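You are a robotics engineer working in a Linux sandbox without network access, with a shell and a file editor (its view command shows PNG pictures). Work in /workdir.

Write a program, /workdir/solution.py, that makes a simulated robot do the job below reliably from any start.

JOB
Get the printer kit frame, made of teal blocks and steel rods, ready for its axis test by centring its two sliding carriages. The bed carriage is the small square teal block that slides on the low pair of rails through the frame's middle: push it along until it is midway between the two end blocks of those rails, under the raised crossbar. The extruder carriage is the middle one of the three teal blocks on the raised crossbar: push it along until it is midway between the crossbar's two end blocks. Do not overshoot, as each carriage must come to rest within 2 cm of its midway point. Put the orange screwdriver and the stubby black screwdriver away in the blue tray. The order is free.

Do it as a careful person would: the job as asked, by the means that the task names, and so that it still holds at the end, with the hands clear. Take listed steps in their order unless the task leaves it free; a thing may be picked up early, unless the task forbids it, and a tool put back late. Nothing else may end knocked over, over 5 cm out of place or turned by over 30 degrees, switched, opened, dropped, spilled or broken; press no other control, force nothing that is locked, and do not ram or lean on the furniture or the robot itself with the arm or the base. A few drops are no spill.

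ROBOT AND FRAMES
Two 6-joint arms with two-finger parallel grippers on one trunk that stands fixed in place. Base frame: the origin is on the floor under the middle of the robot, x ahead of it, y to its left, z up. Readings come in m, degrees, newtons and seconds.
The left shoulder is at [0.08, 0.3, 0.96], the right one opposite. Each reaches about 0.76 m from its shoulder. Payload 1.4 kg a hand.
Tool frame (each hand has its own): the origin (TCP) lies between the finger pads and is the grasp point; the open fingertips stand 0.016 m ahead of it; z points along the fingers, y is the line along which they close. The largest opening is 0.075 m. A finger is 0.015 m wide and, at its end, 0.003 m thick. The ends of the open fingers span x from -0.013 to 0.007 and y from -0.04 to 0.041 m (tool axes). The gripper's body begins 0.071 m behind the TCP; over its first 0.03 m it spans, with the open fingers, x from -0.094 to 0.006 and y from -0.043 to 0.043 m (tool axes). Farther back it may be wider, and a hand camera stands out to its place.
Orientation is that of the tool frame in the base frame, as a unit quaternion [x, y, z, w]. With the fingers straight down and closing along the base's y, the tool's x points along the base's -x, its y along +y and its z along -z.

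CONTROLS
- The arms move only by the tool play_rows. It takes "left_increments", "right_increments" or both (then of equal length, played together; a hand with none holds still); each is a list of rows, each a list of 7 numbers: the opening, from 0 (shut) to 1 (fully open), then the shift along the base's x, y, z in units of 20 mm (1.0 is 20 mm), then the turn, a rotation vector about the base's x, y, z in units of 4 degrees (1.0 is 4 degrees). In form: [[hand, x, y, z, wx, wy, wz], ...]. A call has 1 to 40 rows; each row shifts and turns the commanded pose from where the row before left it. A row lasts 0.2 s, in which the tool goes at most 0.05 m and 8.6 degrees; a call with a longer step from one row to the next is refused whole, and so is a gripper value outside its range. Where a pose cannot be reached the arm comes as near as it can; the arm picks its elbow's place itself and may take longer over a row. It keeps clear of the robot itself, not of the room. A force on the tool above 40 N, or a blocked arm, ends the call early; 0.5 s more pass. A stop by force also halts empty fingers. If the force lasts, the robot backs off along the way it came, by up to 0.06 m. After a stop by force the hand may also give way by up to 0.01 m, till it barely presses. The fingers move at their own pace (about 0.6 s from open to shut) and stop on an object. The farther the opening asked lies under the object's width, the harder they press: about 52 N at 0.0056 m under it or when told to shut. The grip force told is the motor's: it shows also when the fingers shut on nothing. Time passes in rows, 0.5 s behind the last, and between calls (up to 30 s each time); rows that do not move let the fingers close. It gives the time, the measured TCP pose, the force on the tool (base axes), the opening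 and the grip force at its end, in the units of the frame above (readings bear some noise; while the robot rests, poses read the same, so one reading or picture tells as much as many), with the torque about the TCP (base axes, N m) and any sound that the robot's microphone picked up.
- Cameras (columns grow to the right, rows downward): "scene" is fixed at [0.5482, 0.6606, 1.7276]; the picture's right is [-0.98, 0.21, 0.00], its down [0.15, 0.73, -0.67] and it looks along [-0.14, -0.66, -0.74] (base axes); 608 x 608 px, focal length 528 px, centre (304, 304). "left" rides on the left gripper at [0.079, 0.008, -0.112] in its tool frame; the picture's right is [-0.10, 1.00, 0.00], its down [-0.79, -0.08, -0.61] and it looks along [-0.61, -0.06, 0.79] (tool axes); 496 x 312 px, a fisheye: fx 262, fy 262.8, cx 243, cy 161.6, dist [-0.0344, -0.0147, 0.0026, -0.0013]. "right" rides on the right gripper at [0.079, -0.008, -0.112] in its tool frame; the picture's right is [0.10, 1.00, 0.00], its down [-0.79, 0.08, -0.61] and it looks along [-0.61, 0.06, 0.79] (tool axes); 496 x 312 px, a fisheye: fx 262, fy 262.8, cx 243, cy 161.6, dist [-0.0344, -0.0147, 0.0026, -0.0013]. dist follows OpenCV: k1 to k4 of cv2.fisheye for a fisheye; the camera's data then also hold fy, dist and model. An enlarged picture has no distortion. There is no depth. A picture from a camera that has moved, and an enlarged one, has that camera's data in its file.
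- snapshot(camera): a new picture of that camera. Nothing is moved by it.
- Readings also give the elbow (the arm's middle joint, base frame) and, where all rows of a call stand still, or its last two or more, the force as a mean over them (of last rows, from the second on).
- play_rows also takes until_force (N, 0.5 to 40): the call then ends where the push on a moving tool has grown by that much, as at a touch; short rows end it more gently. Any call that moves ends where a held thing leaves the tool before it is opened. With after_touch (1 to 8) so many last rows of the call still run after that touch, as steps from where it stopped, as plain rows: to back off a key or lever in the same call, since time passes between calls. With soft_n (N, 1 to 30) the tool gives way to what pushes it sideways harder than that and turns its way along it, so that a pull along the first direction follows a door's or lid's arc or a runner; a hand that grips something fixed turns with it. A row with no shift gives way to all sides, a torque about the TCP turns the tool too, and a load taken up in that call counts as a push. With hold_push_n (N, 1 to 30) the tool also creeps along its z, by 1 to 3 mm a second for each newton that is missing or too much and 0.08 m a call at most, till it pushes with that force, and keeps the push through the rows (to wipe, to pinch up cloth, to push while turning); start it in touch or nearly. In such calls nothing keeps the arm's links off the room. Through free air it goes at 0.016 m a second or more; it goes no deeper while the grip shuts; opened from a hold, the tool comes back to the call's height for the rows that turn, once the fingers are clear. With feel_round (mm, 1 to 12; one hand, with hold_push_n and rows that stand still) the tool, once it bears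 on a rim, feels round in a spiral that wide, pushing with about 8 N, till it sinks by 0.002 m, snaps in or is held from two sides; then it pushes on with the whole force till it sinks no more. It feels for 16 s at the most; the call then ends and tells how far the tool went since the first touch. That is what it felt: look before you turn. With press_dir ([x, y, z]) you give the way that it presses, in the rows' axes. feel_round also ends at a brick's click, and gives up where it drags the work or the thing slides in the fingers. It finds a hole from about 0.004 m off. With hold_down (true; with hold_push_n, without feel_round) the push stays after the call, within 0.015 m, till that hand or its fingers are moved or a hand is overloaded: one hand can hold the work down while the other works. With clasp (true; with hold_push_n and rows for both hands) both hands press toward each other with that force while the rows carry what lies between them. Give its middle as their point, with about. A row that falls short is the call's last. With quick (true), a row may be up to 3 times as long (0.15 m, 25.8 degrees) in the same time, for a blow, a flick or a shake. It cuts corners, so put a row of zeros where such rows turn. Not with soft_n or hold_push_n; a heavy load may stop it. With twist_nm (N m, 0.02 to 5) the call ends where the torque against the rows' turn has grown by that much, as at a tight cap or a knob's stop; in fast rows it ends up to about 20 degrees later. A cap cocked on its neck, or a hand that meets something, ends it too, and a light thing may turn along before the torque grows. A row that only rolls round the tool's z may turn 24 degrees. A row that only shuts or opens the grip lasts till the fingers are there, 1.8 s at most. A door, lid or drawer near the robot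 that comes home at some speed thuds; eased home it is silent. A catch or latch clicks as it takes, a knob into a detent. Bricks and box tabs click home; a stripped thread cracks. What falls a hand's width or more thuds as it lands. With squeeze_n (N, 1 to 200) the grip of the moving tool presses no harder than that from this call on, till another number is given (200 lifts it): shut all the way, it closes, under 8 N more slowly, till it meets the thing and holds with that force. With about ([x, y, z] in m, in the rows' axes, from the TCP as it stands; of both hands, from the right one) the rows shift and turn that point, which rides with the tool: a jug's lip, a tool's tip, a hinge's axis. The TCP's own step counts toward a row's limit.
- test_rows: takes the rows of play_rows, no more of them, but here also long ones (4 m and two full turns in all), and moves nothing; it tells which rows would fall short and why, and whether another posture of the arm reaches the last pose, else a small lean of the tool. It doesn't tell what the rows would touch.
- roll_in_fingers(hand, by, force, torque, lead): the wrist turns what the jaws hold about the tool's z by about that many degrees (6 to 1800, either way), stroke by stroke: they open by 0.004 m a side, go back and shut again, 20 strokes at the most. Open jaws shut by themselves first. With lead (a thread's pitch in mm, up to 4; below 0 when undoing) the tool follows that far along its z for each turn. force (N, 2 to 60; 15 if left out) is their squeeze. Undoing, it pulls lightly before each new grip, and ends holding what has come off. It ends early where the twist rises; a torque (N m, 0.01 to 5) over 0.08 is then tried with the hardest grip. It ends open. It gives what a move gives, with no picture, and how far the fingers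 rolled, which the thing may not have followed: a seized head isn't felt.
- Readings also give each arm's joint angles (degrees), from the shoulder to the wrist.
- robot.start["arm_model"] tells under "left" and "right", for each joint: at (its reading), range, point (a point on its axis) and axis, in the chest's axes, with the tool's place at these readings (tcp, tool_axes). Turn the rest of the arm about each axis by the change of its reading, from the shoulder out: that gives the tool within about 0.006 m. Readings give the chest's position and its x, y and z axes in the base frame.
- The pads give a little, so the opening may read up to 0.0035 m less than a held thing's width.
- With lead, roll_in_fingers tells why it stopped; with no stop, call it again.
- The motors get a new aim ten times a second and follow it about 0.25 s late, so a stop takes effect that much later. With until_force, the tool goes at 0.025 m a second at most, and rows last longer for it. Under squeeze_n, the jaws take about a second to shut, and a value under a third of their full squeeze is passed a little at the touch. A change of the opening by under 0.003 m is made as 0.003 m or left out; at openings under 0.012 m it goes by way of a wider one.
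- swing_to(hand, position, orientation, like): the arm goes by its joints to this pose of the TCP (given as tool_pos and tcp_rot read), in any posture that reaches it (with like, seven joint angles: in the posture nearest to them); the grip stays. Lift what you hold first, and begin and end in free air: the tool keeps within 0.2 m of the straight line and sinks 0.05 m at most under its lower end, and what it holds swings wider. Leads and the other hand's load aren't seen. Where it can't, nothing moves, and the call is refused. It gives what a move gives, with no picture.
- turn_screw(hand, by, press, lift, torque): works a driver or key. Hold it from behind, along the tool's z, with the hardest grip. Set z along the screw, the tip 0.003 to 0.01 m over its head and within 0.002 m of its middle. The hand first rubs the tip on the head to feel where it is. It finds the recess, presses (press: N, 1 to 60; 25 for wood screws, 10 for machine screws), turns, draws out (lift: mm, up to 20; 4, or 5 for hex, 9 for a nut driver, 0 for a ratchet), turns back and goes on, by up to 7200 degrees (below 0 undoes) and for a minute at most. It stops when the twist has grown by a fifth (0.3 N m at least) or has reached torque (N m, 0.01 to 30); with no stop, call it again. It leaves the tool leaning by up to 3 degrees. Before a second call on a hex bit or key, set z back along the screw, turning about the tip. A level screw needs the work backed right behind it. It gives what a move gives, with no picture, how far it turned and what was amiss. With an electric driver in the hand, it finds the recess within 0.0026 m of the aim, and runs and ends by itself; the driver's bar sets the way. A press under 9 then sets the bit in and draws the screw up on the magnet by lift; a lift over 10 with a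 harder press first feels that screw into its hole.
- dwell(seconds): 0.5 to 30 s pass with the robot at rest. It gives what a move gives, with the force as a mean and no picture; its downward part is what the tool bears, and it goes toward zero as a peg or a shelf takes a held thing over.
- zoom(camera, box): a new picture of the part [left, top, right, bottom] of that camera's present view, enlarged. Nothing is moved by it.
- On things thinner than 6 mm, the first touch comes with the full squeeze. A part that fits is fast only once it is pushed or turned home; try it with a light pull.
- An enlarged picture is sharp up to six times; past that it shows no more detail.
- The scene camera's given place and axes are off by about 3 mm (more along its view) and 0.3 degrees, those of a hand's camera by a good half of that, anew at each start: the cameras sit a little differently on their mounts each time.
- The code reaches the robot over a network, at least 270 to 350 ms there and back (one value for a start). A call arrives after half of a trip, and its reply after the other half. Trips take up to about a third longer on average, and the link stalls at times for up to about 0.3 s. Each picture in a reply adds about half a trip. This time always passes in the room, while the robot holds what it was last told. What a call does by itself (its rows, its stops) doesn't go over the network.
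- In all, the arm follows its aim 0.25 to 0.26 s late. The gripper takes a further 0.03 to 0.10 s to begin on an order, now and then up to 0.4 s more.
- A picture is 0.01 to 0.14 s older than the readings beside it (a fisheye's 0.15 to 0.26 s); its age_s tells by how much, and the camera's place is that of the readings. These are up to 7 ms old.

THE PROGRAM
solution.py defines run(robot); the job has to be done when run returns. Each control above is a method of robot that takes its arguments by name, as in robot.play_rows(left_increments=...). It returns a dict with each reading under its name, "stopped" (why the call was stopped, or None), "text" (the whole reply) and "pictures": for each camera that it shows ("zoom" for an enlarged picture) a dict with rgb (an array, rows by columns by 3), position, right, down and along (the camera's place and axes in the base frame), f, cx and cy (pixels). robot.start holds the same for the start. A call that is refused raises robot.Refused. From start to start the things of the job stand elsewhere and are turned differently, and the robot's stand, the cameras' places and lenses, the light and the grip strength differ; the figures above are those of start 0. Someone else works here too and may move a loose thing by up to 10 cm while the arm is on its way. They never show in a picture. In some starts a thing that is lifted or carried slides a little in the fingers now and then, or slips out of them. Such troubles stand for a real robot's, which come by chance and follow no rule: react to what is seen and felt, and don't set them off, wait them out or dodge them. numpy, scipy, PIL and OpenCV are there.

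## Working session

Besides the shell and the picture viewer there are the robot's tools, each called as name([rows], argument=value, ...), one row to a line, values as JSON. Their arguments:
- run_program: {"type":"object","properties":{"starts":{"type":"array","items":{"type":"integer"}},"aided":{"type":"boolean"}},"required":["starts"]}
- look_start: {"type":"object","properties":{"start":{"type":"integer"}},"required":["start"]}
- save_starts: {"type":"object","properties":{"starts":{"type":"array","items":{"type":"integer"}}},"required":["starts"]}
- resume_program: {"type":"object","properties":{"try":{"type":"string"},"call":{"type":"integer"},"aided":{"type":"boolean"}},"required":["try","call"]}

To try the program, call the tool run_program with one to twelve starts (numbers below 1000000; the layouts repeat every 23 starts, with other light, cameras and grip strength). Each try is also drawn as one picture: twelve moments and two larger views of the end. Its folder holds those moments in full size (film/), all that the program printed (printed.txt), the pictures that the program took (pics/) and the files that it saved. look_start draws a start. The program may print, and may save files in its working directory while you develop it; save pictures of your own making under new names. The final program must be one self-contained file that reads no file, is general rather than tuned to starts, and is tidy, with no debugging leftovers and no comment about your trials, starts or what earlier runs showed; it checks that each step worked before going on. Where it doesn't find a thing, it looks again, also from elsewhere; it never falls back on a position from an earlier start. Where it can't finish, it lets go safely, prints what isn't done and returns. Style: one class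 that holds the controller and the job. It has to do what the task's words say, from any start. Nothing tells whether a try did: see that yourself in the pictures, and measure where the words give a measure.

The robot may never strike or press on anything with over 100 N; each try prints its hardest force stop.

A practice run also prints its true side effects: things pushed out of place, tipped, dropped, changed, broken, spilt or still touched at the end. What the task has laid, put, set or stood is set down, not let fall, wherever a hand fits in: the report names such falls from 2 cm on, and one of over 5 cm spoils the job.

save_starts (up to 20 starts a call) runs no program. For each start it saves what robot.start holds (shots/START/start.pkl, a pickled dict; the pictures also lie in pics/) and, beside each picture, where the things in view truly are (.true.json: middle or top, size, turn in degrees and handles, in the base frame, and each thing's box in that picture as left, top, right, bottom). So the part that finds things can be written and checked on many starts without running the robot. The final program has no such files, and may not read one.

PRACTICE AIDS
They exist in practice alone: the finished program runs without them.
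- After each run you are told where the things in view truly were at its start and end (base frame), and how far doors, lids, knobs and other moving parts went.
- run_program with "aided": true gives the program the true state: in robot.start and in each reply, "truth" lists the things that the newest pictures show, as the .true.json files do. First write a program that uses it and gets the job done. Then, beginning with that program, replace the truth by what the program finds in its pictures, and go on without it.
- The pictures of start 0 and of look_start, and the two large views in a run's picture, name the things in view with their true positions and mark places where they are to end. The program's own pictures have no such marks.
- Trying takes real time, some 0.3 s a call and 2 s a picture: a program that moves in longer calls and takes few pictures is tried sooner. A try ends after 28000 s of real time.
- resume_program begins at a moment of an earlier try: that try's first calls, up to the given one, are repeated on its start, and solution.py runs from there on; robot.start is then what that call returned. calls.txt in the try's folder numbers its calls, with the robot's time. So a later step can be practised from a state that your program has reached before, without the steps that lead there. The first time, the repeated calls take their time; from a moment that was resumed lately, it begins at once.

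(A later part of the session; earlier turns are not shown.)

```bash
cd /workdir && cat src/30_motion.py src/40_vision.py
```

```text
    # ---------------------------------------------------------------- keeping clear

    def beyond_work(self, points):
        """How far points lie outside the stretch of table between the arms' bases and the frame."""
        gaps = []
        for arm in self.arms.values():
            way, offsets = self.frame[:2] - arm["base"][:2], points[..., :2] - arm["base"][:2]
            gaps.append(np.linalg.norm(offsets - np.clip(offsets @ way / (way @ way), 0, 1)[..., None] * way, axis=-1))
        return np.minimum(*gaps) - WORK

    def clearance(self, side, q, grip=None, boxes=None, skip=0, down=False):
        """The least gap between the arm and everything known, for each row of joints.

        The first skip balls of the hand may touch the work.  With down, the fingers may reach the table.
        """
        grip = self.grip[side] if grip is None else grip
        boxes = self.frame_boxes() if boxes is None else boxes
        balls, radii, hand = self.arm_balls(side, np.reshape(q, (-1, 6)), grip)
        room = self.box_distance(balls, boxes) - radii
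        floors = np.full(len(radii), CLUTTER)
        if down:
            floors[:hand] = TABLE + 0.015
            floors[:hand - len(self.hand_balls(grip)) + FINGER_BALLS] = 0.0
        room = np.minimum(room, balls[..., 2] - radii - floors)
        room = np.minimum(room, np.maximum(balls[..., 2] - TALL, -self.beyond_work(balls)) - radii)
        free = balls[:, :-UPPER_ARM_BALLS]
        stand = self.box_distance(free, STAND) - radii[:-UPPER_ARM_BALLS]
        other = self.other(side)
        others, other_radii, _ = self.arm_balls(other, self.joints(other)[None], self.grip[other])
        stout = other_radii > 0.015
        gaps = [room[:, skip:].min(1), stand.min(1)]
        for middle, radius in zip(others[0, stout], other_radii[stout]):
            gaps.append((np.linalg.norm(balls - middle, axis=2) - radii).min(1) - radius - 0.02)
        for index in range(-UPPER_ARM_BALLS + 1, 0):
            own = np.linalg.norm(balls[:, :hand] - balls[:, index, None], axis=2) - radii[:hand]
            gaps.append(own.min(1) - radii[index] + 0.01)
        return np.minimum.reduce(gaps)

    @staticmethod
    def other(side):
        return SIDES[1 - SIDES.index(side)]

    @staticmethod
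    def between(start, end, step=0.035):
        """Rows of joints from just after start to end."""
        count = int(np.linalg.norm((end - start) * JOINT_WEIGHTS) / step) + 1
        return start + np.linspace(0, 1, count + 1)[1:, None] * (end - start)

    def route(self, side, goal, margin=0.035):
        """Joint waypoints to goal that keep a margin, or what room there is near the two ends; None if none."""
        start = self.joints(side)
        ends = np.array([start, goal])
        room = self.clearance(side, ends) - 0.002

        def free(first, last):
            path = self.between(first, last)
            away = np.linalg.norm((path[:, None] - ends) * JOINT_WEIGHTS, axis=2)
            need = np.minimum((room + 0.04 * np.maximum(away - 0.05, 0)).min(1), margin)
            return bool((self.clearance(side, path) >= need).all())

        path = [start, goal] if free(start, goal) else self.search_route(side, ends, free)
        if path is None:
            return None
        for _ in range(40 * (len(path) > 2)):
            first, last = np.sort(self.random.choice(len(path) - 1, 2, replace=False))
            cut = [path[i] + self.random.random() * (path[i + 1] - path[i]) for i in (first, last)]
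            if free(*cut):
                path = path[:first + 1] + cut + path[last + 1:]
        return path

    def search_route(self, side, ends, free):
        """Grow a tree of free moves from each end until they meet, the hand staying near and above both ends."""
        tcps = self.skeleton(side, ends, self.bias[side])["tcp"]
        limits = self.arms[side]["limits"]
        low, high = limits[:, 0] + 0.1, limits[:, 1] - 0.1
        low[[0, 1]], high[0] = (ends[:, 0].min() - 0.3, -1.0), ends[:, 0].max() + 0.3
        samples = self.random.uniform(low, high, (20000, 6))
        part = self.skeleton(side, samples, self.bias[side])
        near = ((part["tcp"] > tcps.min(0) - [0.2, 0.15, 0.0]) & (part["tcp"] < tcps.max(0) + [0.1, 0.15, 0.3])).all(1)
        near &= self.reach(side, part["tcp"], part["axes"])[1] > 0.05
        samples = samples[near][:1500]
        samples = samples[self.clearance(side, samples) > 0.02]
        trees = [[[ends[0]]], [[ends[1]]]]

        def nearest(tree, q):
            return min(tree, key=lambda branch: np.linalg.norm((branch[-1] - q) * JOINT_WEIGHTS))

        for count, sample in enumerate(samples):
            own, other = trees[count % 2], trees[1 - count % 2]
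            branch = nearest(own, sample)
            step = sample - branch[-1]
            new = branch[-1] + step * min(1, 0.4 / np.linalg.norm(step * JOINT_WEIGHTS))
            if free(branch[-1], new):
                own.append(branch + [new])
                across = nearest(other, new)
                if free(new, across[-1]):
                    path = own[-1] + across[::-1]
                    return path[::-1] if count % 2 else path
        return None

    # ---------------------------------------------------------------- moving

    def read_pose(self, side):
        return (np.array(self.state[side + "_tool_pos"]),
                Rotation.from_quat(self.state[side + "_tcp_rot"]).as_matrix())

    def pose(self, side):
        """Where the tool truly is, as far as the looks so far tell."""
        tcp, axes = self.read_pose(side)
        part = self.skeleton(side, self.joints(side), np.outer([0, 1], self.bias[side]))
        return tcp + part["tcp"][1] - part["tcp"][0], axes @ part["axes"][0].T @ part["axes"][1]

    def play(self, side, rows, **options):
        """Play rows on one arm; returns why they ended early, or None."""
        for first in range(0, len(rows), 40):
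            chunk = np.asarray(rows[first:first + 40], float).tolist()
            try:
                self.state.update(self.robot.play_rows(**{side + "_increments": chunk}, **options))
            except self.robot.Refused as refusal:
                return f"refused: {refusal}"
            if self.state["stopped"]:
                return self.state["stopped"]
        return None

    def follow(self, side, tcps, axes, speed, **options):
        """Take the tool through poses as they are read, gathering and losing speed gently."""
        tcp, now = self.read_pose(side)
        tcps, turns = np.vstack([tcp, tcps]), Rotation.from_matrix(np.concatenate([[now], axes]))
        angles = (turns[1:] * turns[:-1].inv()).magnitude()
        lengths = np.maximum(np.linalg.norm(np.diff(tcps, axis=0), axis=1), 0.25 * angles) + 1e-9
        marks = np.r_[0, np.cumsum(lengths)]
        count = int(marks[-1] / (0.2 * speed)) + 2
        pace = np.minimum(np.minimum(np.arange(count), np.arange(count)[::-1]) + 1, 2)
        stops = np.minimum(np.r_[0, np.cumsum(pace)] / pace.sum(), 1) * marks[-1]
        points = np.stack([np.interp(stops, marks, tcps[:, i]) for i in range(3)], 1)
        turned = Slerp(marks, turns)(stops)
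        rows = np.c_[np.full(count, self.grip[side]), np.diff(points, axis=0) / 0.02,
                     (turned[1:] * turned[:-1].inv()).as_rotvec(degrees=True) / 4]
        return self.play(side, rows, **options)

    def glide(self, side, tcp, axes=None, speed=0.08, **options):
        """A straight move to a true pose; without axes the tool keeps its turn."""
        (read_tcp, read_axes), (true_tcp, true_axes) = self.read_pose(side), self.pose(side)
        axes = read_axes if axes is None else axes @ true_axes.T @ read_axes
        return self.follow(side, [tcp - true_tcp + read_tcp], [axes], speed, **options)

    def settle(self, side, tcp, axes, rounds=3):
        """Glide to a true pose and take up what the soft joints leave over."""
        for _ in range(rounds):
            stopped = self.glide(side, tcp, axes)
            if stopped:
                raise Unfinished(f"the {side} hand was stopped ({stopped})")
            if np.linalg.norm(self.pose(side)[0] - tcp) < 0.002:
                return

    def sweep(self, side, path):
        """Take an arm through rows of joints."""
        part = self.skeleton(side, path, np.zeros(9))
        self.bias_doubt[side] = self.bias_doubt[side] + BIAS_DRIFT
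        stopped = self.follow(side, part["tcp"], part["axes"], 0.14)
        if stopped:
            raise Unfinished(f"the {side} arm was stopped on its way ({stopped})")

    def travel(self, side, goal):
        """Go to a set of joints by a way that keeps clear of everything known."""
        for margin in (0.035, 0.022, 0.012):
            path = self.route(side, goal, margin)
            if path is not None:
                self.sweep(side, np.vstack([self.between(*leg) for leg in zip(path, path[1:])]))
                return
        raise Unfinished(f"the {side} arm has no clear way")

    def park(self, *sides):
        """Swing arms out beside the stand, clear of the work and of the scene camera's view."""
        for side in sides:
            goal = PARKED * [np.sign(self.arms[side]["base"][1]), 1, 1, 1, 1, 1]
            if np.abs(self.joints(side) - goal).max() > 0.2:
                self.travel(side, goal)

    def set_grip(self, side, grip):
        self.grip[side] = grip
        self.play(side, [[grip, 0, 0, 0, 0, 0, 0]] * 2)

    # ---------------------------------------------------------------- cameras

    def camera(self, picture):
        """A picture's colours with its camera's place and lens."""
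        return dict(self.colours(picture["rgb"]), rgb=picture["rgb"], eye=np.array(picture["position"], float),
                    axes=np.array([picture[name] for name in ("right", "down", "along")], float).T,
                    focal=np.array([picture["f"], picture.get("fy", picture["f"])]),
                    middle=np.array([picture["cx"], picture["cy"]]),
                    dist=picture["dist"] if picture.get("model") == "fisheye" else None)

    def view(self, name, picture):
        """A picture of the named camera, taken from where that truly is, and where the arms were.

        effect gives the camera's turn and shift for each error that it may still have; doubt is their covariance.
        """
        view = dict(self.camera(picture), name=name, effect=np.eye(6), arms=(np.zeros((0, 3)), []))
        if name == "scene":
            view = self.nudged(dict(view, pivot=view["eye"], doubt=SCENE_DOUBT), self.scene_error)
        else:
            (tcp, axes), (true_tcp, true_axes) = self.read_pose(name), self.pose(name)
            error = np.r_[Rotation.from_matrix(true_axes @ axes.T).as_rotvec(), true_tcp - tcp]
            view = dict(self.nudged(dict(view, pivot=tcp), error), effect=self.bias_effect(name), doubt=self.bias_doubt[name])
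        middles, radii = [], []
        for side in SIDES:
            balls, sizes, _ = self.arm_balls(side, self.joints(side)[None], self.state[side + "_opening"] / 2 / STROKE)
            keep = np.linalg.norm(balls[0] - view["eye"], axis=1) > 0.05
            middles.append(balls[0, keep])
            radii.append(sizes[keep] + (0.002 if side == name else 0.008))
        return dict(view, arms=(np.vstack(middles), np.concatenate(radii)))

    def snapshot(self, name):
        return self.view(name, self.robot.snapshot(camera=name)["pictures"][name])

    @staticmethod
    def project(view, points):
        """Pixel positions of points; those behind the camera land far outside the picture."""
        local = (points - view["eye"]) @ view["axes"]
        flat = local[..., :2] / np.maximum(local[..., 2:], 1e-4)
        if view["dist"] is not None:
            radius = np.maximum(np.linalg.norm(flat, axis=-1, keepdims=True), 1e-9)
            angle = np.arctan(radius)
            bent = angle * np.polyval(np.r_[view["dist"][::-1], 1.0], angle ** 2)
            flat = flat * np.where(angle < 1.25, bent / radius, 1e3)
        return view["middle"] + view["focal"] * flat

    @staticmethod
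    def sample(image, pixels, outside=np.nan):
        """A one-channel image's values at pixel positions."""
        return ndimage.map_coordinates(image, [pixels[..., 1] - 0.5, pixels[..., 0] - 0.5], order=1, cval=outside)

    def top_view(self, view, image, height, corner, shape, cell):
        """The image as it falls on a level plane: a grid from corner on, rows along x (nan where unseen)."""
        x, y = np.meshgrid(*[corner[i] + cell * np.arange(shape[i]) for i in (0, 1)], indexing="ij")
        return self.sample(image, self.project(view, np.stack([x, y, np.full(x.shape, height)], -1)))

    @staticmethod
    def nudged(view, error):
        """The view with its camera turned about its pivot and shifted as an error would have it."""
        change = view["effect"] @ error
        rotation = Rotation.from_rotvec(change[:3]).as_matrix()

        def moved(points):
            return view["pivot"] + (points - view["pivot"]) @ rotation.T + change[3:]

        arms = view["arms"] if view["name"] == "scene" else (moved(view["arms"][0]), view["arms"][1])
        return dict(view, axes=rotation @ view["axes"], eye=moved(view["eye"]), pivot=moved(view["pivot"]), arms=arms)

    @staticmethod
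    def colours(rgb):
        """How surely each pixel is teal, blue or orange (0 to 1), judged against the picture's own greys."""
        level = np.log(cv2.GaussianBlur(rgb.astype(np.float32), (0, 0), 0.7) + 12)
        cool, deep = level[..., 1] - level[..., 0], level[..., 2] - level[..., 1]
        grey = (np.abs(cool + 0.02) < 0.12) & (np.abs(deep + 0.08) < 0.2) & (np.abs(level[..., 1] - 4.75) < 0.55)
        if grey.any():
            cool, deep = cool - np.median(cool[grey]), deep - np.median(deep[grey])

        def ramp(values, low, high):
            return np.clip((values - low) / (high - low), 0, 1)

        teal = ramp(cool, 0.06, 0.22) * ramp(deep - 0.4 * cool, 0.2, 0.12) * ramp(deep, -0.15, -0.05)
        blue = ramp(cool, 0.08, 0.22) * ramp(deep - 0.3 * cool, 0.1, 0.2)
        orange = ramp(deep, -0.2, -0.45) * ramp(cool, -0.02, -0.1) * ramp(deep - 0.9 * cool, 0.0, -0.15)
        return dict(teal=teal, blue=blue, orange=orange, dark=-level.max(-1) - 0.7 * (teal + blue))

    # ---------------------------------------------------------------- fitting outlines

    def box_outline(self, boxes, eye):
        """Points on the outlines of rounded boxes: each one's box, its place in that box and the outward normal."""
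        owners, places, normals = [], [], []
        for index, box in enumerate(boxes):
            seen_from, core = self.spin(eye - box[:3], -box[6]), box[3:6] - ROUNDING
            for along, first, second in itertools.product(range(3), (-1, 1), (-1, 1)):
                across = [(along + 1) % 3, (along + 2) % 3]
                corner = core[across] * (first, second)
                sight = seen_from[across] - corner
                outward = self.unit(np.array([-sight[1], sight[0]]))
                outward *= 1 if outward[0] * first > 0 else -1
                if outward[1] * second < 0:
                    continue
                for step in np.linspace(-1, 1, int(core[along] / 0.004) + 1):
                    place, normal = np.zeros(3), np.zeros(3)
                    place[along] = step * (core[along] - 0.004)
                    place[across], normal[across] = corner + ROUNDING * outward, outward
                    owners.append(index)
                    places.append(place)
                    normals.append(normal)
        return np.array(owners), np.array(places), np.array(normals)

    def on_boxes(self, boxes, owners, places):
        return boxes[owners, :3] + self.spin(places, boxes[owners, 6])

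    def find_edges(self, image, pixels, outward, reach):
        """Where the image falls from 1 to 0 along each outward line (pixels per metre), and whether it does."""
        blur = max(0.002, 1.5 / np.median(np.linalg.norm(outward, axis=1)))
        steps = np.arange(-int(4 * reach / blur) - 4, int(4 * reach / blur) + 5) * blur / 4
        profile = self.sample(image, pixels[:, None] + outward[:, None] * steps[:, None])
        fall = np.nan_to_num(ndimage.correlate1d(profile, np.r_[np.ones(4), 0, -np.ones(4)] / 4, axis=1))[:, 4:-4]
        steps = steps[4:-4]
        best = (np.minimum(fall, 0.6) + 0.5 * fall - 0.5 * (steps / reach) ** 2).argmax(1)
        found = (fall[np.arange(len(best)), best] > 0.45) & (best > 0) & (best < len(steps) - 1)
        return pixels + outward * steps[best, None], found

    def fit_outline(self, image, outline, doubt, reaches, unknowns):
        """Fit unknowns, which are 0 but for the given covariance, so that an outline meets the edges of the image.

        outline(unknowns) picks the points in sight and returns a function that gives their pixels
        for any unknowns, pushed outward by a given length.  The result holds the unknowns, their
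        remaining covariance, the number of points that met an edge and the number that should have.
        """
        normal = prior = np.linalg.inv(doubt)
        for reach in reaches:
            draw = outline(unknowns)
            pixels = draw(unknowns, 0.0)
            if len(pixels) < 8:
                return unknowns, doubt, 0, len(pixels)
            outward = (draw(unknowns, 0.001) - pixels) * 1000
            edges, found = self.find_edges(image, pixels, outward, reach)
            across = outward / (outward ** 2).sum(1, keepdims=True)
            slopes = np.stack([((draw(unknowns + step, 0.0) - pixels) * across).sum(1) / 1e-4
                               for step in np.eye(len(doubt)) * 1e-4], 1)
            gaps, change = ((edges - pixels) * across).sum(1), np.zeros(len(doubt))
            noise = max(0.0015, reach / 4)
            for _ in range(6):
                weights = found / (1 + ((gaps - slopes @ change) / noise) ** 2) ** 2 / (2 * noise) ** 2
                normal = slopes.T @ (slopes * weights[:, None]) + prior
                change = np.linalg.solve(normal, slopes.T @ (weights * gaps) - prior @ unknowns)
            unknowns = unknowns + change
        return unknowns, np.linalg.inv(normal), (found & (np.abs(gaps - slopes @ change) < 0.002)).sum(), len(pixels)

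    def in_sight(self, view, points, boxes):
        """Which points lie in the picture with neither one of the boxes nor an arm in front of them."""
        pixels = self.project(view, points)
        seen = ((pixels > 4) & (pixels < np.array(view["rgb"].shape[1::-1]) - 4)).all(1)
        seen &= self.ray_entry(view["eye"], points, boxes).min(1) > 0.98
        sight = points - view["eye"]
        for middle, radius in zip(*view["arms"]):
            part = np.clip(sight @ (middle - view["eye"]) / (sight ** 2).sum(1), 0, 1)
            seen &= np.linalg.norm(view["eye"] + part[:, None] * sight - middle, axis=1) > radius
        return seen

    def fit_boxes(self, view, colour, arrange, drawn, spread, reaches, error=0.0):
        """Fit a change, with the given spreads, of boxes of one colour to a view, along with the camera's error.

        arrange(change) gives all boxes: the first drawn ones have the colour, the others only hide things.
        """
        count = len(spread)

        def outline(unknowns):
            moved, boxes = self.nudged(view, unknowns[count:]), arrange(unknowns[:count])
            owners, places, normals = self.box_outline(boxes[:drawn], moved["eye"])
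            points = self.on_boxes(boxes, owners, places + 0.003 * normals)
            keep = self.in_sight(moved, points, boxes)
            keep &= np.isinf(self.ray_entry(moved["eye"], points, boxes[:drawn])).all(1)

            def draw(trial, push):
                on_edges = self.on_boxes(arrange(trial[:count]), owners[keep], (places + push * normals)[keep])
                return self.project(self.nudged(view, trial[count:]), on_edges)
            return draw

        doubt = linalg.block_diag(np.diag(spread) ** 2, view["doubt"])
        start = np.r_[np.zeros(count), error + np.zeros(len(view["doubt"]))]
        unknowns, doubt, met, due = self.fit_outline(view[colour], outline, doubt, reaches, start)
        return dict(change=unknowns[:count], spread=np.sqrt(np.diag(doubt))[:count], error=unknowns[count:],
                    doubt=doubt[count:, count:], met=met, due=due, score=met - 0.3 * due, good=met >= max(20, 0.5 * due))

    def fit_frame(self, view, frame, slid, spread, reaches, error=0.0):
        """Fit the teal blocks to a view.  The spreads are those of the frame's pose (3) and of the carriages (2)."""
        fit = self.fit_boxes(view, "teal", lambda change: self.frame_boxes(frame + change[:3], slid + change[3:]),
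                             len(BLOCKS), spread, reaches, error)
        return dict(fit, frame=frame + fit["change"][:3], slid=slid + fit["change"][3:])

    # ---------------------------------------------------------------- finding the frame

    def frame_guesses(self, view):
        """Frame poses at which the fixed blocks fall on teal pixels, best first."""
        cell, corner, size, pad = 0.01, np.array([-0.2, -1.0]), (140, 200), 40
        teal = cv2.GaussianBlur(view["teal"], (0, 0), view["focal"][0] / 200)
        layers = [np.nan_to_num(self.top_view(view, teal - 0.25, block[2], corner - pad * cell,
                                              np.add(size, 2 * pad), cell)) for block in BLOCKS[2:]]
        angles = np.radians(np.arange(0, 360, 3))
        scores = np.zeros((len(angles),) + size)
        for score, angle in zip(scores, angles):
            for layer, (i, j, _) in zip(layers, np.round(self.spin(BLOCKS[2:, :3], angle) / cell).astype(int) + pad):
                score += layer[i:i + size[0], j:j + size[1]]
        peaks = np.argwhere((scores == ndimage.maximum_filter(scores, 7, mode="wrap")) & (scores > 0.6 * scores.max()))
        peaks = sorted(peaks, key=lambda peak: -scores[tuple(peak)])[:5]
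        return [np.r_[corner + cell * peak[1:], angles[peak[0]]] for peak in peaks]

    def carriage_guesses(self, view, frame):
        """For each carriage, the place on its rails where its outline best parts teal from other colours."""
        teal, guesses = view["teal"], np.zeros(2)
        for carriage in CARRIAGES.values():
            ways, scores = np.arange(-carriage["travel"], carriage["travel"], 0.004), []
            for way in ways:
                boxes = self.frame_boxes(frame, np.full(2, way))
                own = boxes[[carriage["index"]]]
                owners, places, normals = self.box_outline(own, view["eye"])
                inside, outside = (self.on_boxes(own, owners, places + push * normals) for push in (-0.005, 0.005))
                free = np.isinf(self.ray_entry(view["eye"], inside, boxes[2:len(BLOCKS)])).all(1)
                inside, outside = (self.sample(teal, self.project(view, points), 0) for points in (inside, outside))
                scores.append(((inside - outside) * free).mean())
            guesses[carriage["index"]] = ways[np.argmax(scores)]
        return guesses

    def locate_frame(self, view):
        """Search a view for the frame; its best fit, or None."""
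        fits = [self.fit_frame(view, guess, self.carriage_guesses(view, guess), [0.03, 0.03, 0.1, 0.02, 0.02],
                               (0.025, 0.018, 0.012, 0.008, 0.005, 0.004)) for guess in self.frame_guesses(view)]
        return max(fits, key=lambda fit: fit["score"], default=None)

    def rough_errors(self, view):
        """The two errors of a hand camera, bred from random ones, that best lay the blocks on the teal pixels."""
        boxes = self.frame_boxes()
        owners, places, normals = self.box_outline(boxes[:len(BLOCKS)], view["eye"])
        inside, outside = (self.on_boxes(boxes, owners, places + push * normals) for push in (-0.008, 0.008))
        seen = np.flatnonzero(self.in_sight(view, outside, boxes))[::2]
        root = np.linalg.cholesky(view["doubt"])
        best = np.zeros((1, len(root)))
        for brood, size in ((2500, 1.2), (25, 0.5), (25, 0.3), (25, 0.2)):
            draws = np.vstack([best, best.repeat(brood, 0) + size * self.random.normal(size=(brood * len(best), len(root)))])
            changes = draws @ (view["effect"] @ root).T
            rotations = Rotation.from_rotvec(changes[:, :3]).as_matrix()
            within, beyond = (self.sample(view["teal"], self.project(
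                view, view["pivot"] + (points[seen] - view["pivot"] - changes[:, None, 3:]) @ rotations), 0)
                for points in (inside, outside))
            best = draws[np.argsort((beyond - within).sum(1) + 0.003 * len(seen) * (draws ** 2).sum(1))[:30]]
        return best[:2] @ root.T

    def register(self, view, slid, play):
        """Fit a view's camera and the carriages to the frame, with a wide search where a near one is not enough."""
        spread, reaches = [1e-5, 1e-5, 1e-5, play, play], (0.02, 0.014, 0.01, 0.006, 0.004, 0.003)
        fit = self.fit_frame(view, self.frame, slid, spread, reaches)
        if view["name"] != "scene" and fit["met"] < 0.75 * fit["due"]:
            wide = dict(view, doubt=view["doubt"] + BIAS_DOUBT + 4 * BIAS_DRIFT)
            for error in self.rough_errors(wide):
                rival = self.fit_frame(wide, self.frame, slid, spread, reaches[1:], error)
                fit = rival if rival["score"] > fit["score"] + 4 else fit
        return fit

    def take_over(self, view, fit):
        """Learn an arm's bias from a good fit to the view of its camera, and correct that view."""
        if fit["good"] and view["name"] != "scene":
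            self.bias[view["name"]] = self.bias[view["name"]] + fit["error"]
            self.bias_doubt[view["name"]] = fit["doubt"] + BIAS_DRIFT
            view.update(self.nudged(view, fit["error"]), doubt=fit["doubt"])

    def sight_frame(self, side):
        """Look through a hand's camera and learn from the frame where that hand truly is."""
        view = self.snapshot(side)
        fit = self.register(view, self.slid, 0.004)
        self.take_over(view, fit)
        return dict(view, shows_frame=fit["good"])

    def gauge(self, view, carriage):
        """Measure a carriage's way from its midway point; returns whether the view shows it well enough."""
        index = carriage["index"]
        fit = self.register(view, self.slid, 0.012)
        guess = self.carriage_guesses(self.nudged(view, fit["error"] * fit["good"]), self.frame)[index]
        if abs(guess - fit["slid"][index]) > 0.006:
            rival = self.register(view, np.where(np.arange(2) == index, guess, self.slid), 0.012)
            fit = rival if rival["score"] > fit["score"] + 2 else fit
        if not fit["good"] or fit["spread"][3 + index] > 0.004:
            return False
        self.take_over(view, fit)
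        self.slid[index] = fit["slid"][index]
        return True

    def zoom(self, points, margin=0.03):
        """An enlarged scene picture of the place where the points are; None if it lies out of view."""
        whole = self.camera(self.robot.start["pictures"]["scene"])
        size = min(whole["rgb"].shape[:2])
        pixels = self.project(whole, np.reshape(points, (-1, 3))).clip(0, size)
        low, high = pixels.min(0), pixels.max(0)
        border = margin * whole["focal"][0] / np.linalg.norm(np.reshape(points, (-1, 3)).mean(0) - whole["eye"])
        width = int(np.clip((high - low).max() + 2 * border, size / 5, size))
        left, top = np.clip((low + high - width) / 2, 0, size - width).astype(int).tolist()
        reply = self.robot.zoom(camera="scene", box=[left, top, left + width, top + width])
        return self.view("scene", reply["pictures"]["zoom"])
```

```bash
cd /workdir && cat src/50_things.py src/55_search.py
```

```text
    # ---------------------------------------------------------------- finding the screwdrivers and the tray

    def plan_view(self, view, images, height, spot, reach, cell):
        """The images on a level square round spot as seen from above, nan where hidden, and the square's corner."""
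        count = 4 * int(reach / cell / 2)
        corner = spot[:2] - cell * count / 2
        coarse = corner + cell * (4 * np.indices((count // 4,) * 2).reshape(2, -1).T + 1.5)
        boxes = self.frame_boxes() + np.r_[0, 0, 0, np.full(3, 0.002), 0]
        seen = self.in_sight(view, np.c_[coarse, np.full(len(coarse), height)], boxes)
        seen = seen.reshape(count // 4, -1).repeat(4, 0).repeat(4, 1)
        maps = [self.top_view(view, image, height, corner, seen.shape, cell) for image in images]
        return [np.where(seen, one, np.nan) for one in maps], corner

    def tool_maps(self, view, tool, height, spot, reach):
        """Maps round spot of a screwdriver's colour, of its slope and of how all edges lie, and their corner.

        Directions are complex numbers; that of an edge is squared, so that it is the same whichever side is darker.
        """
        red, green, blue = np.moveaxis(np.log(view["rgb"].astype(np.float32) + 12), -1, 0)
        (colour, *channels), corner = self.plan_view(
            view, [view[tool["colour"]], green, 1.5 * (red - green), 1.5 * (blue - green)], height, spot, reach, CELL)

        def blurred(values, width):
            return ndimage.gaussian_filter(values, width, radius=2)

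        def slope(values):
            along_x, along_y = np.gradient(values, CELL)
            return along_x + 1j * along_y

        squares = np.array([slope(blurred(values, width)) ** 2 for values, width in zip(channels, (0.6, 1.0, 1.0))])
        edges = blurred(squares.sum(0), 0.9) * (blurred(np.abs(squares).sum(0), 0.9) + FAINT ** 2) ** -1
        return colour, slope(colour) * np.hypot(np.abs(slope(colour)), FAINT) ** -1, edges, corner

    def tool_probes(self, tool, slant):
        """Points round a handle's outline, their normals, and points along and beside the shaft, from the grip point.

        All are complex numbers on the level of the screwdriver's axis.  slant is the sideways run of the line
        of sight for each unit of its drop, in the screwdriver's own axes.
        """
        along = np.arange(0, tool["handle"], 0.001)
        round_it = np.linspace(0, 2 * np.pi, 24, endpoint=False)
        disc = np.sin(round_it) * slant + np.cos(round_it) * 1j
        discs = (np.interp(along, *tool["profile"].T)[:, None] * disc + along[:, None] - tool["hold"]).ravel()
        hull = cv2.convexHull(np.c_[discs.real, discs.imag].astype(np.float32) / CELL)[:, 0] @ [CELL, CELL * 1j]
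        hull = np.roll(hull, -hull.real.argmin())
        hull = np.r_[hull, hull[0]]
        marks = np.r_[0, np.cumsum(np.abs(np.diff(hull)))]
        rim = np.interp((np.arange(RIM_PROBES) / RIM_PROBES - 1 / 12) % 1 * marks[-1], marks, hull)
        normals = 1j * (np.roll(rim, 1) - np.roll(rim, -1))
        first, last = tool["profile"][-2:, 0] - tool["hold"]
        shaft = np.linspace(min(max(rim.real.max(), first) + 0.002, last - 0.004), last - 0.002, 10)
        beside = np.linspace(rim.real.max() + 0.002, last + 0.01, 8)[:, None] + [-0.01j, -0.006j, 0.006j, 0.01j]
        return rim, normals / np.abs(normals), shaft + np.resize([0.0015j, -0.0015j], 10), beside.ravel()

    @staticmethod
    def known_mean(values, otherwise=0.0, weight=0.25):
        """The mean of the last axis, in which each unknown value counts, with a small weight, as otherwise."""
        weights = np.where(np.isfinite(values), 1.0, weight)
        return (np.nan_to_num(values, nan=otherwise) * weights).sum(-1) / weights.sum(-1)

    def tool_fit(self, maps, tool, slant, poses):
        """How well a screwdriver fits the maps at each pose.

        Its handle has a closed outline and its shaft two edges.  Unlike a bundle of cable, it has nothing
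        else of its colour behind the butt or beside the shaft.  A grazing view counts for less.
        """
        (colour, slope, edges, corner), (rim, normals, shaft, beside) = maps, self.tool_probes(tool, slant)
        heading = np.exp(1j * poses[:, 2:])

        def at(values, points):
            cells = ((poses[:, :2] - corner) @ [[1], [1j]] + heading * points) / CELL + 0.5 + 0.5j
            return values[tuple(part.astype(int).clip(0, len(values) - 1) for part in (cells.real, cells.imag))]

        handle = self.known_mean(at(colour, (rim - 0.004 * normals)[::3]), weight=1e-6)[:, None]
        inward = -(at(slope, rim) * (normals * heading).conj()).real
        aligned = (at(edges, rim) * (normals * heading).conj() ** 2).real
        sixths = np.sort(self.known_mean(aligned.reshape(len(poses), 6, -1), 0.45, 1.0))
        shape = (0.22 * self.known_mean(inward * np.abs(inward)) + 0.18 * self.known_mean(aligned)
                 + 0.2 * sixths[:, :2].mean(1) + 0.18 * np.isfinite(aligned).mean(1)
                 - 0.15 * self.known_mean((at(edges, shaft) * heading.conj() ** 2).real))
        behind = (rim + np.outer([0.005, 0.011, 0.017], normals))[:, :RIM_PROBES // 6:2].ravel()
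        alike = [self.known_mean(np.clip(1 + (at(colour, points) - handle) / 0.35, 0, 1), 0.2) for points in (beside, behind)]
        clutter = 0.35 * self.known_mean(np.abs(at(edges, beside)), 0.3) + 0.33 * alike[0] + 0.4 * alike[1]
        return 0.2 + shape - clutter - 0.14 * max(abs(slant) - 1, 0)

    def find_tool(self, view, tool, spot, reach):
        """The pose within reach of spot at which a screwdriver best fits the view, and how well (about 0 to 1)."""
        height = TABLE + self.radius(tool)
        maps = self.tool_maps(view, tool, height, spot, reach + 0.09)
        colour, corner = maps[0], maps[-1]

        def best_of(poses, near):
            slant = (near[:2] - view["eye"][:2]) @ [1, 1j] / (view["eye"][2] - height) * np.exp(-1j * near[2])
            merits = self.tool_fit(maps, tool, slant, poses)
            return poses[merits.argmax()], merits.max()

        steps = np.arange(-reach, reach, 0.003)
        places = spot[:2] + np.array(list(itertools.product(steps, steps)))
        stands_out = np.nan_to_num(colour - ndimage.grey_opening(np.nan_to_num(colour, nan=-9), 45)) > 0.25
        places = places[ndimage.maximum_filter(stands_out, 11)[tuple(((places - corner) / CELL).astype(int).T)]]
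        farthest = max(1.7 * (view["eye"][2] - height), np.linalg.norm(spot[:2] - view["eye"][:2]) + 0.02)
        places = places[np.linalg.norm(places - view["eye"][:2], axis=1) < farthest]
        fits = []
        for tile in np.unique(places // 0.08, axis=0):
            near = places[(places // 0.08 == tile).all(1)]
            fits += [best_of(np.c_[near, np.full(len(near), angle)], np.r_[near.mean(0), angle])
                     for angle in np.radians(np.arange(0, 360, 10))]
        stencil = np.array(list(itertools.product(range(-2, 3), repeat=3))) * [0.001, 0.001, 0.04]
        for count, size in ((16, 1.2), (8, 0.8), (4, 0.4)):
            fits = [best_of(pose + size * stencil, pose) for pose, _ in sorted(fits, key=lambda fit: -fit[1])[:count]]
        return max(fits, key=lambda fit: fit[1], default=(None, 0.0))

    @staticmethod
    def tray_box(pose):
        return np.r_[pose[:2], TABLE + TRAY[2], TRAY, pose[2]][None]

    def find_tray(self, view, spot, reach):
        """The tray's pose within reach of spot, how well its outline fits (0 to 1) and that fit."""
        cell, border = 0.004, 25
        (blue,), corner = self.plan_view(view, [view["blue"]], TABLE + TRAY[2], spot, reach + border * cell, cell)
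        x, y = cell * (np.indices((2 * border + 1,) * 2) - border)
        guesses = []
        for angle in np.radians(np.arange(0, 180, 10)):
            beyond = (np.abs(self.spin(np.stack([x, y, x], -1), -angle)[..., :2]) - TRAY[:2] - 0.004).max(-1)
            shape = (beyond < 0) - 1.0 * (np.abs(beyond - 0.008) < 0.008)
            match = cv2.filter2D(np.nan_to_num(blue - 0.4), -1, shape)[border:-border, border:-border]
            place = corner + cell * (border + np.array(np.unravel_index(match.argmax(), match.shape)))
            guesses.append((match.max(), *place, angle))
        fits = []
        for quarter in (0, np.pi / 2):
            guess = np.array(max(guesses)[1:]) + [0, 0, quarter]
            fit = self.fit_boxes(
                view, "blue", lambda change: np.vstack([self.tray_box(guess + change), self.frame_boxes()]),
                1, [0.03, 0.03, 0.3], (0.02, 0.014, 0.01, 0.006, 0.004, 0.003))
            fits.append((guess + fit["change"], fit["met"] / (0.75 * fit["due"] + 18), fit))
        return max(fits, key=lambda fit: fit[1])

    # ---------------------------------------------------------------- searching the table

    def find(self, view, name, spot, reach):
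        """The pose at which the named thing best fits a view near spot, how well, and the tray's fit."""
        if name == TRAY_NAME:
            return self.find_tray(view, spot, reach)
        return *self.find_tool(view, SCREWDRIVERS[name], spot, reach), None

    def credit(self, name, pose):
        """How much more, or less, a find at pose deserves to be believed for what is known already."""
        if pose is None:
            return 0.0
        if name in self.poses and np.hypot(*(pose - self.poses[name])[:2]) < 0.03:
            return SURE - LIKELY
        if name in self.certain:
            return 0.08 * self.bump(pose, self.hints[name], 0.12)
        return -0.15 * sum(self.bump(pose, decoy, 0.04) for decoy in self.decoys)

    def spot(self, view, name, spot):
        """Seek a thing in a view, where it is expected and then round spot; its best pose and that pose's merit.

        A pose that is sure enough is noted; what lies in the tray goes along with the tray.
        """
        expected = self.poses.get(name)
        finds = [] if expected is None else [self.find(view, name, expected, 0.02)]
        if not finds or finds[0][1] < SURE:
            finds.append(self.find(view, name, spot, 0.14))
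        pose, fitness, fit = max(finds, key=lambda found: found[1] + self.credit(name, found[0]))
        merit = fitness + self.credit(name, pose)
        if merit > SURE:
            if name == TRAY_NAME:
                self.take_over(view, fit)
                for inside in filter(self.in_tray, SCREWDRIVERS):
                    self.poses[inside] = self.poses[inside] + (pose - expected) * [1, 1, 0]
            elif fitness > SCREWDRIVERS[name]["certain"]:
                self.certain.add(name)
            self.poses[name] = self.hints[name] = pose
        return pose, merit

    def in_tray(self, name):
        """Whether both ends of a screwdriver are known to lie within the tray."""
        if name not in self.poses or TRAY_NAME not in self.poses:
            return False
        ends = self.placed(self.tool_balls(SCREWDRIVERS[name])[[0, -1], :3], self.poses[name]) + (TABLE + 0.01) * UP
        return bool((self.box_distance(ends, self.tray_box(self.poses[TRAY_NAME])) < 0).all())

    def table_cells(self, name):
        """Points of the table within reach, and how likely the named thing is to lie at each."""
        cells = np.array(list(itertools.product(np.arange(0.17, 0.75, 0.02), np.arange(-0.7, 0.71, 0.02), [TABLE + 0.01])))
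        near = np.min([np.hypot(*(cells - arm["base"]).T[:2]) for arm in self.arms.values()], axis=0) < 0.66
        cells = cells[near & (self.beyond_work(cells) < 0)]
        gap = self.box_distance(cells, self.frame_boxes()[2:len(BLOCKS)])
        inside = (np.abs(self.spin(cells - np.r_[self.frame[:2], 0], -self.frame[2])[:, :2]) < 0.2).all(1)
        chance = np.exp(-gap / 0.12) * (gap > 0.01) * np.where(inside, 0.2, 1.0)
        if name in self.hints:
            chance = 0.02 * chance + self.bump(cells, self.hints[name], 0.07)
        for decoy in self.decoys:
            chance *= 1 - 0.9 * self.bump(cells, decoy, 0.05)
        return cells, chance

    @staticmethod
    def bump(cells, spot, width):
        return np.exp(-((cells[..., :2] - spot[:2]) ** 2).sum(-1) / (2 * width ** 2))

    @staticmethod
    def likeliest_square(cells, chance, reach):
        """The middle of the square of cells with the greatest chance, and which cells lie in it."""
        within = (np.abs(cells[:, None, :2] - cells[:, :2]) < reach).all(2)
        best = (within @ chance).argmax()
        return cells[best], within[best]

    def vantage(self, cells, chance, sides, least_dip):
        """The arm and joints from which a hand camera sees the likeliest cells, and those cells."""
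        boxes, options, count = self.frame_boxes(), [], 3000
        for side in sides:
            axes = Rotation.from_euler("ZYZ", self.random.uniform((0, 90 + least_dip, 0), (360, 180, 360), (count, 3)), degrees=True).as_matrix()
            eyes = cells[self.random.choice(len(cells), count, p=chance / chance.sum())]
            eyes = eyes - self.random.uniform(0.21, 0.3, (count, 1)) * (axes @ HAND_GAZE)
            joints, slack = self.reach(side, eyes - axes @ HAND_EYE, axes)
            able = np.flatnonzero(slack > 0.2)
            for pick in able[self.clearance(side, joints[able]) > 0.04][:120]:
                sight = (cells - eyes[pick]) @ axes[pick]
                seen = (self.unit(sight * [1, 0.45, 1]) @ HAND_GAZE > 0.965) & (np.linalg.norm(sight, axis=1) < 0.33)
                seen[seen] = self.ray_entry(eyes[pick], cells[seen], boxes).min(1) > 1
                options.append((chance[seen].sum(), side, joints[pick], seen))
        if not options:
            raise Unfinished("no place to look from")
        return max(options, key=lambda option: option[0])[1:]

    def search(self, name):
        """Find a thing on the table: in enlarged scene pictures while they promise enough, then through the hands."""
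        if not self.hold:
            self.park(*SIDES)
        cells, chance = self.table_cells(name)
        whole = self.snapshot("scene")
        in_scene = self.in_sight(whole, cells, self.frame_boxes())
        if name == TRAY_NAME:
            chance *= 0.02 + self.sample(whole["blue"], self.project(whole, cells), 0)
        lure = np.ones(len(cells))
        for _ in range(LOOKS):
            spot, square = self.likeliest_square(cells, chance * in_scene, 0.12)
            if (chance * in_scene)[square].sum() > 0.07 * chance.sum():
                view, seen = self.zoom(cells[square], 0.05), square & in_scene
                in_scene &= ~square
            else:
                side, joints, seen = self.vantage(cells, chance * lure, [self.hold["side"]] if self.hold else SIDES, 55)
                self.park(self.other(side))
                self.travel(side, joints)
                view = self.sight_frame(side)
                spot, square = self.likeliest_square(cells, chance * lure * seen, 0.12)
                in_scene[:] = False
                lure[seen & square] = 1
            pose, merit = self.spot(view, name, spot)
            if merit > SURE:
                return
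            chance[seen & square] *= 0.1
            if merit > LIKELY:
                weight = 15 * np.exp((merit - LIKELY) / 0.08) if view["name"] == "scene" else 6
                lure = np.maximum(lure, weight * self.bump(cells, pose, 0.025))
        self.poses.pop(name, None)
        raise Unfinished(f"the {name} was not found")

    def sight(self, side, *names):
        """Look for things below a hand, and search for those it does not see; whether all lay where expected."""
        view, expected = self.sight_frame(side), dict(self.poses)
        missing = [name for name in names if self.spot(view, name, self.hints[name])[1] <= SURE]
        for name in missing:
            self.search(name)
        return not missing and all(name in expected and np.hypot(*(self.poses[name] - expected[name])[:2]) < 0.025
                                   for name in names)
```

```bash
cd /workdir && cat src/60_push.py src/80_job.py src/99_tail.py
```

```text
    # ---------------------------------------------------------------- pushing a carriage

    def pushing_tcp(self, carriage, back, axes):
        """For each set of tool axes, the TCP at which the shut fingers touch the centred carriage from side back."""
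        middle = self.placed(BLOCKS[carriage["index"], :3] + carriage["part"], self.frame)
        part = np.r_[middle, carriage["size"], BLOCKS[carriage["index"], 6] + self.frame[2]][None]
        fingers = self.hand_balls(0.0)[:FINGER_BALLS]
        aim = middle + self.spin(carriage["aim"], self.frame[2]) - axes @ carriage["touch"]
        balls = aim[:, None] + fingers[:, :3] @ axes.transpose(0, 2, 1)
        leads = np.arange(0.02, 0.08, 0.001)
        gaps = (self.box_distance(balls + leads[:, None, None, None] * back, part) - 0.85 * fingers[:, 3]).min(2)
        return aim + leads[(gaps < 0).sum(0).clip(0, len(leads) - 1), None] * back

    def plan_push(self, carriage):
        """The roomiest way to push a carriage to its midway point."""
        index, way = carriage["index"], self.slid[carriage["index"]]
        back = self.spin(np.sign(way) * carriage["axis"], self.frame[2])
        turns = np.array(list(itertools.product(range(0, 360, 4), carriage["dips"], range(0, 360, 15))), float)
        options = Rotation.from_euler("ZYZ", turns + [0, 90, 0], degrees=True).as_matrix()
        if carriage["with_tips"]:
            square = options[:, :, 2] @ -back + 0.4
        else:
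            square = options[:, :, 0] @ -back - np.abs(options[:, 2, 0])
        options, square = options[square > 0.45], square[square > 0.45]
        centred = self.pushing_tcp(carriage, back, options)
        away = self.unit(UP * carriage["with_tips"] - options[:, :, 2])
        behind = centred + (abs(way) + RUN_UP) * back
        stations = [(behind + 0.07 * away, way), (behind, way), (centred + abs(way) / 2 * back, way / 2), (centred, 0.0)]
        plans = []
        for side in SIDES:
            joints, slack = zip(*[self.reach(side, tcp, options) for tcp, _ in stations])
            able = np.flatnonzero(np.min(slack, axis=0) > 0)
            if not len(able):
                continue
            fingers, body = [], []
            for q, (_, at) in zip(joints, stations):
                boxes = self.frame_boxes(slid=np.where(np.arange(2) == index, at, self.slid))
                body.append(self.clearance(side, q[able], 0.0, boxes=boxes, skip=FINGER_BALLS))
                fingers.append(self.clearance(side, q[able], 0.0, boxes=np.delete(boxes, carriage["rides"][0], axis=0),
                                              skip=FINGERTIP_BALLS * carriage["with_tips"]))
            fingers, body, slack = np.min(fingers, axis=0), np.min(body, axis=0), np.min(slack, axis=0)[able]
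            merit = (np.minimum(fingers, 0.02) + np.minimum(body, 0.04) + 0.04 * np.minimum(slack, 0.3)
                     + 0.06 * np.minimum(square[able], 0.95) - 0.002 * np.abs(joints[1][able, 4:]).sum(1))
            best = np.where(np.minimum(fingers, body) > 0.006, merit, -np.inf).argmax()
            if min(fingers[best], body[best]) > 0.006:
                pick = able[best]
                plans.append(dict(side=side, axes=options[pick], centred=centred[pick], away=away[pick], back=back,
                                  joints=joints[0][pick], merit=merit[best]))
        if not plans:
            raise Unfinished("neither hand can get behind it")
        return max(plans, key=lambda plan: plan["merit"])

    def carriage_zoom(self, carriage):
        return self.zoom(self.frame_boxes()[[carriage["index"], *carriage["ends"]], :3], 0.06)

    def push(self, carriage):
        """Bring the shut fingers behind a carriage, push it to its midway point and draw back."""
        plan = self.plan_push(carriage)
        side, back, axes = plan["side"], plan["back"], plan["axes"]
        behind = plan["centred"] + (abs(self.slid[carriage["index"]]) + RUN_UP) * back
        self.park(self.other(side))
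        self.set_grip(side, 0.0)
        self.travel(side, plan["joints"])
        if not (self.sight_frame(side)["shows_frame"] or self.gauge(self.carriage_zoom(carriage), carriage)):
            raise Unfinished("the frame does not stand where it was seen")
        try:
            self.settle(side, behind + 0.035 * plan["away"], axes)
            self.sight_frame(side)
            self.settle(side, behind, axes)
            self.nudge(carriage, plan)
        finally:
            tcp = self.pose(side)[0]
            tcp = tcp + np.clip((behind - tcp) @ back, 0.0, 0.03) * back
            self.glide(side, tcp)
            self.settle(side, tcp + 0.07 * plan["away"], axes, 2)

    def nudge(self, carriage, plan):
        """Push along the rails in shrinking steps, with a look at the carriage after each."""
        index, side, back = carriage["index"], plan["side"], plan["back"]
        sense, way = np.sign(self.slid[index]), abs(self.slid[index])
        reckoned = plan["centred"] - self.pose(side)[0] + self.read_pose(side)[0]
        lag = 0.0
        for _ in range(10):
            left = (self.read_pose(side)[0] - reckoned) @ back
            if left < way - 0.005:
                self.slid[index] = sense * (left + lag)
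                if self.gauge(self.carriage_zoom(carriage), carriage) or self.gauge(self.snapshot(side), carriage):
                    lag = min(sense * self.slid[index] - left, 0.012)
            left += lag
            if left < 0.004 or self.glide(side, self.pose(side)[0] - max(0.55 * left, min(left, 0.01)) * back, speed=0.03):
                return

    def measure(self, carriage):
        """Measure a carriage's way from its midway point: with the scene camera, or else with a hand's."""
        self.park(*SIDES)
        view = self.carriage_zoom(carriage)
        if not self.register(view, self.slid, 0.012)["good"]:
            self.find_frame()
            view = self.carriage_zoom(carriage)
        block = self.frame_boxes()[[carriage["index"]]]
        corners = self.on_boxes(block, np.zeros(8, int), CORNERS * (block[0, 3:6] + 0.006))
        for _ in range(4):
            if self.gauge(view, carriage):
                return abs(self.slid[carriage["index"]])
            side, joints, _ = self.vantage(corners, np.ones(8), SIDES, 0)
            self.park(self.other(side))
            self.travel(side, joints)
            view = self.snapshot(side)
        raise Unfinished("no camera shows where it stands")

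    def centre(self, name):
        """Push a carriage until a look shows it at its midway point."""
        carriage = CARRIAGES[name]
        way = self.measure(carriage)
        for _ in range(3):
            if way <= CENTRED:
                break
            try:
                self.push(carriage)
            except Unfinished:
                if self.measure(carriage) > TOLERATED:
                    raise
                return
            way = self.measure(carriage)
        if way > TOLERATED:
            raise Unfinished(f"it rests {way * 100:.1f} cm from its midway point")

    # ---------------------------------------------------------------- the job

    def find_frame(self):
        """Find the printer frame and its carriages: with the scene camera, or else with a hand's."""
        for name in ("scene", "scene", *SIDES):
            found = self.locate_frame(self.snapshot(name))
            if found and found["met"] > max(40, 0.4 * found["due"]):
                self.frame, self.slid = found["frame"], found["slid"]
                if name == "scene":
                    self.scene_error = self.scene_error + found["error"]
                return
        raise Unfinished("the printer frame was not found")

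    def run(self):
        """Do each step, then go over them all again until a round finds every one in order."""
        try:
            self.find_frame()
        except Unfinished as reason:
            print(f"Nothing is done: {reason}.")
            return
        steps = [(name, self.centre) for name in CARRIAGES] + [(name, self.put_away) for name in SCREWDRIVERS]
        for rounds in range(3):
            undone = {}
            for name, step in steps:
                try:
                    step(name)
                except Unfinished as reason:
                    undone[name] = reason
            if rounds and not undone:
                break
        try:
            self.park(*SIDES)
        except Unfinished as reason:
            undone["clearing the hands"] = reason
        for name, reason in undone.items():
            print(f"Not done: {name}: {reason}.")
        if not undone:
            print("Both carriages are centred and both screwdrivers lie in the blue tray.")


def run(robot):
    PrinterKitJob(robot).run()
```

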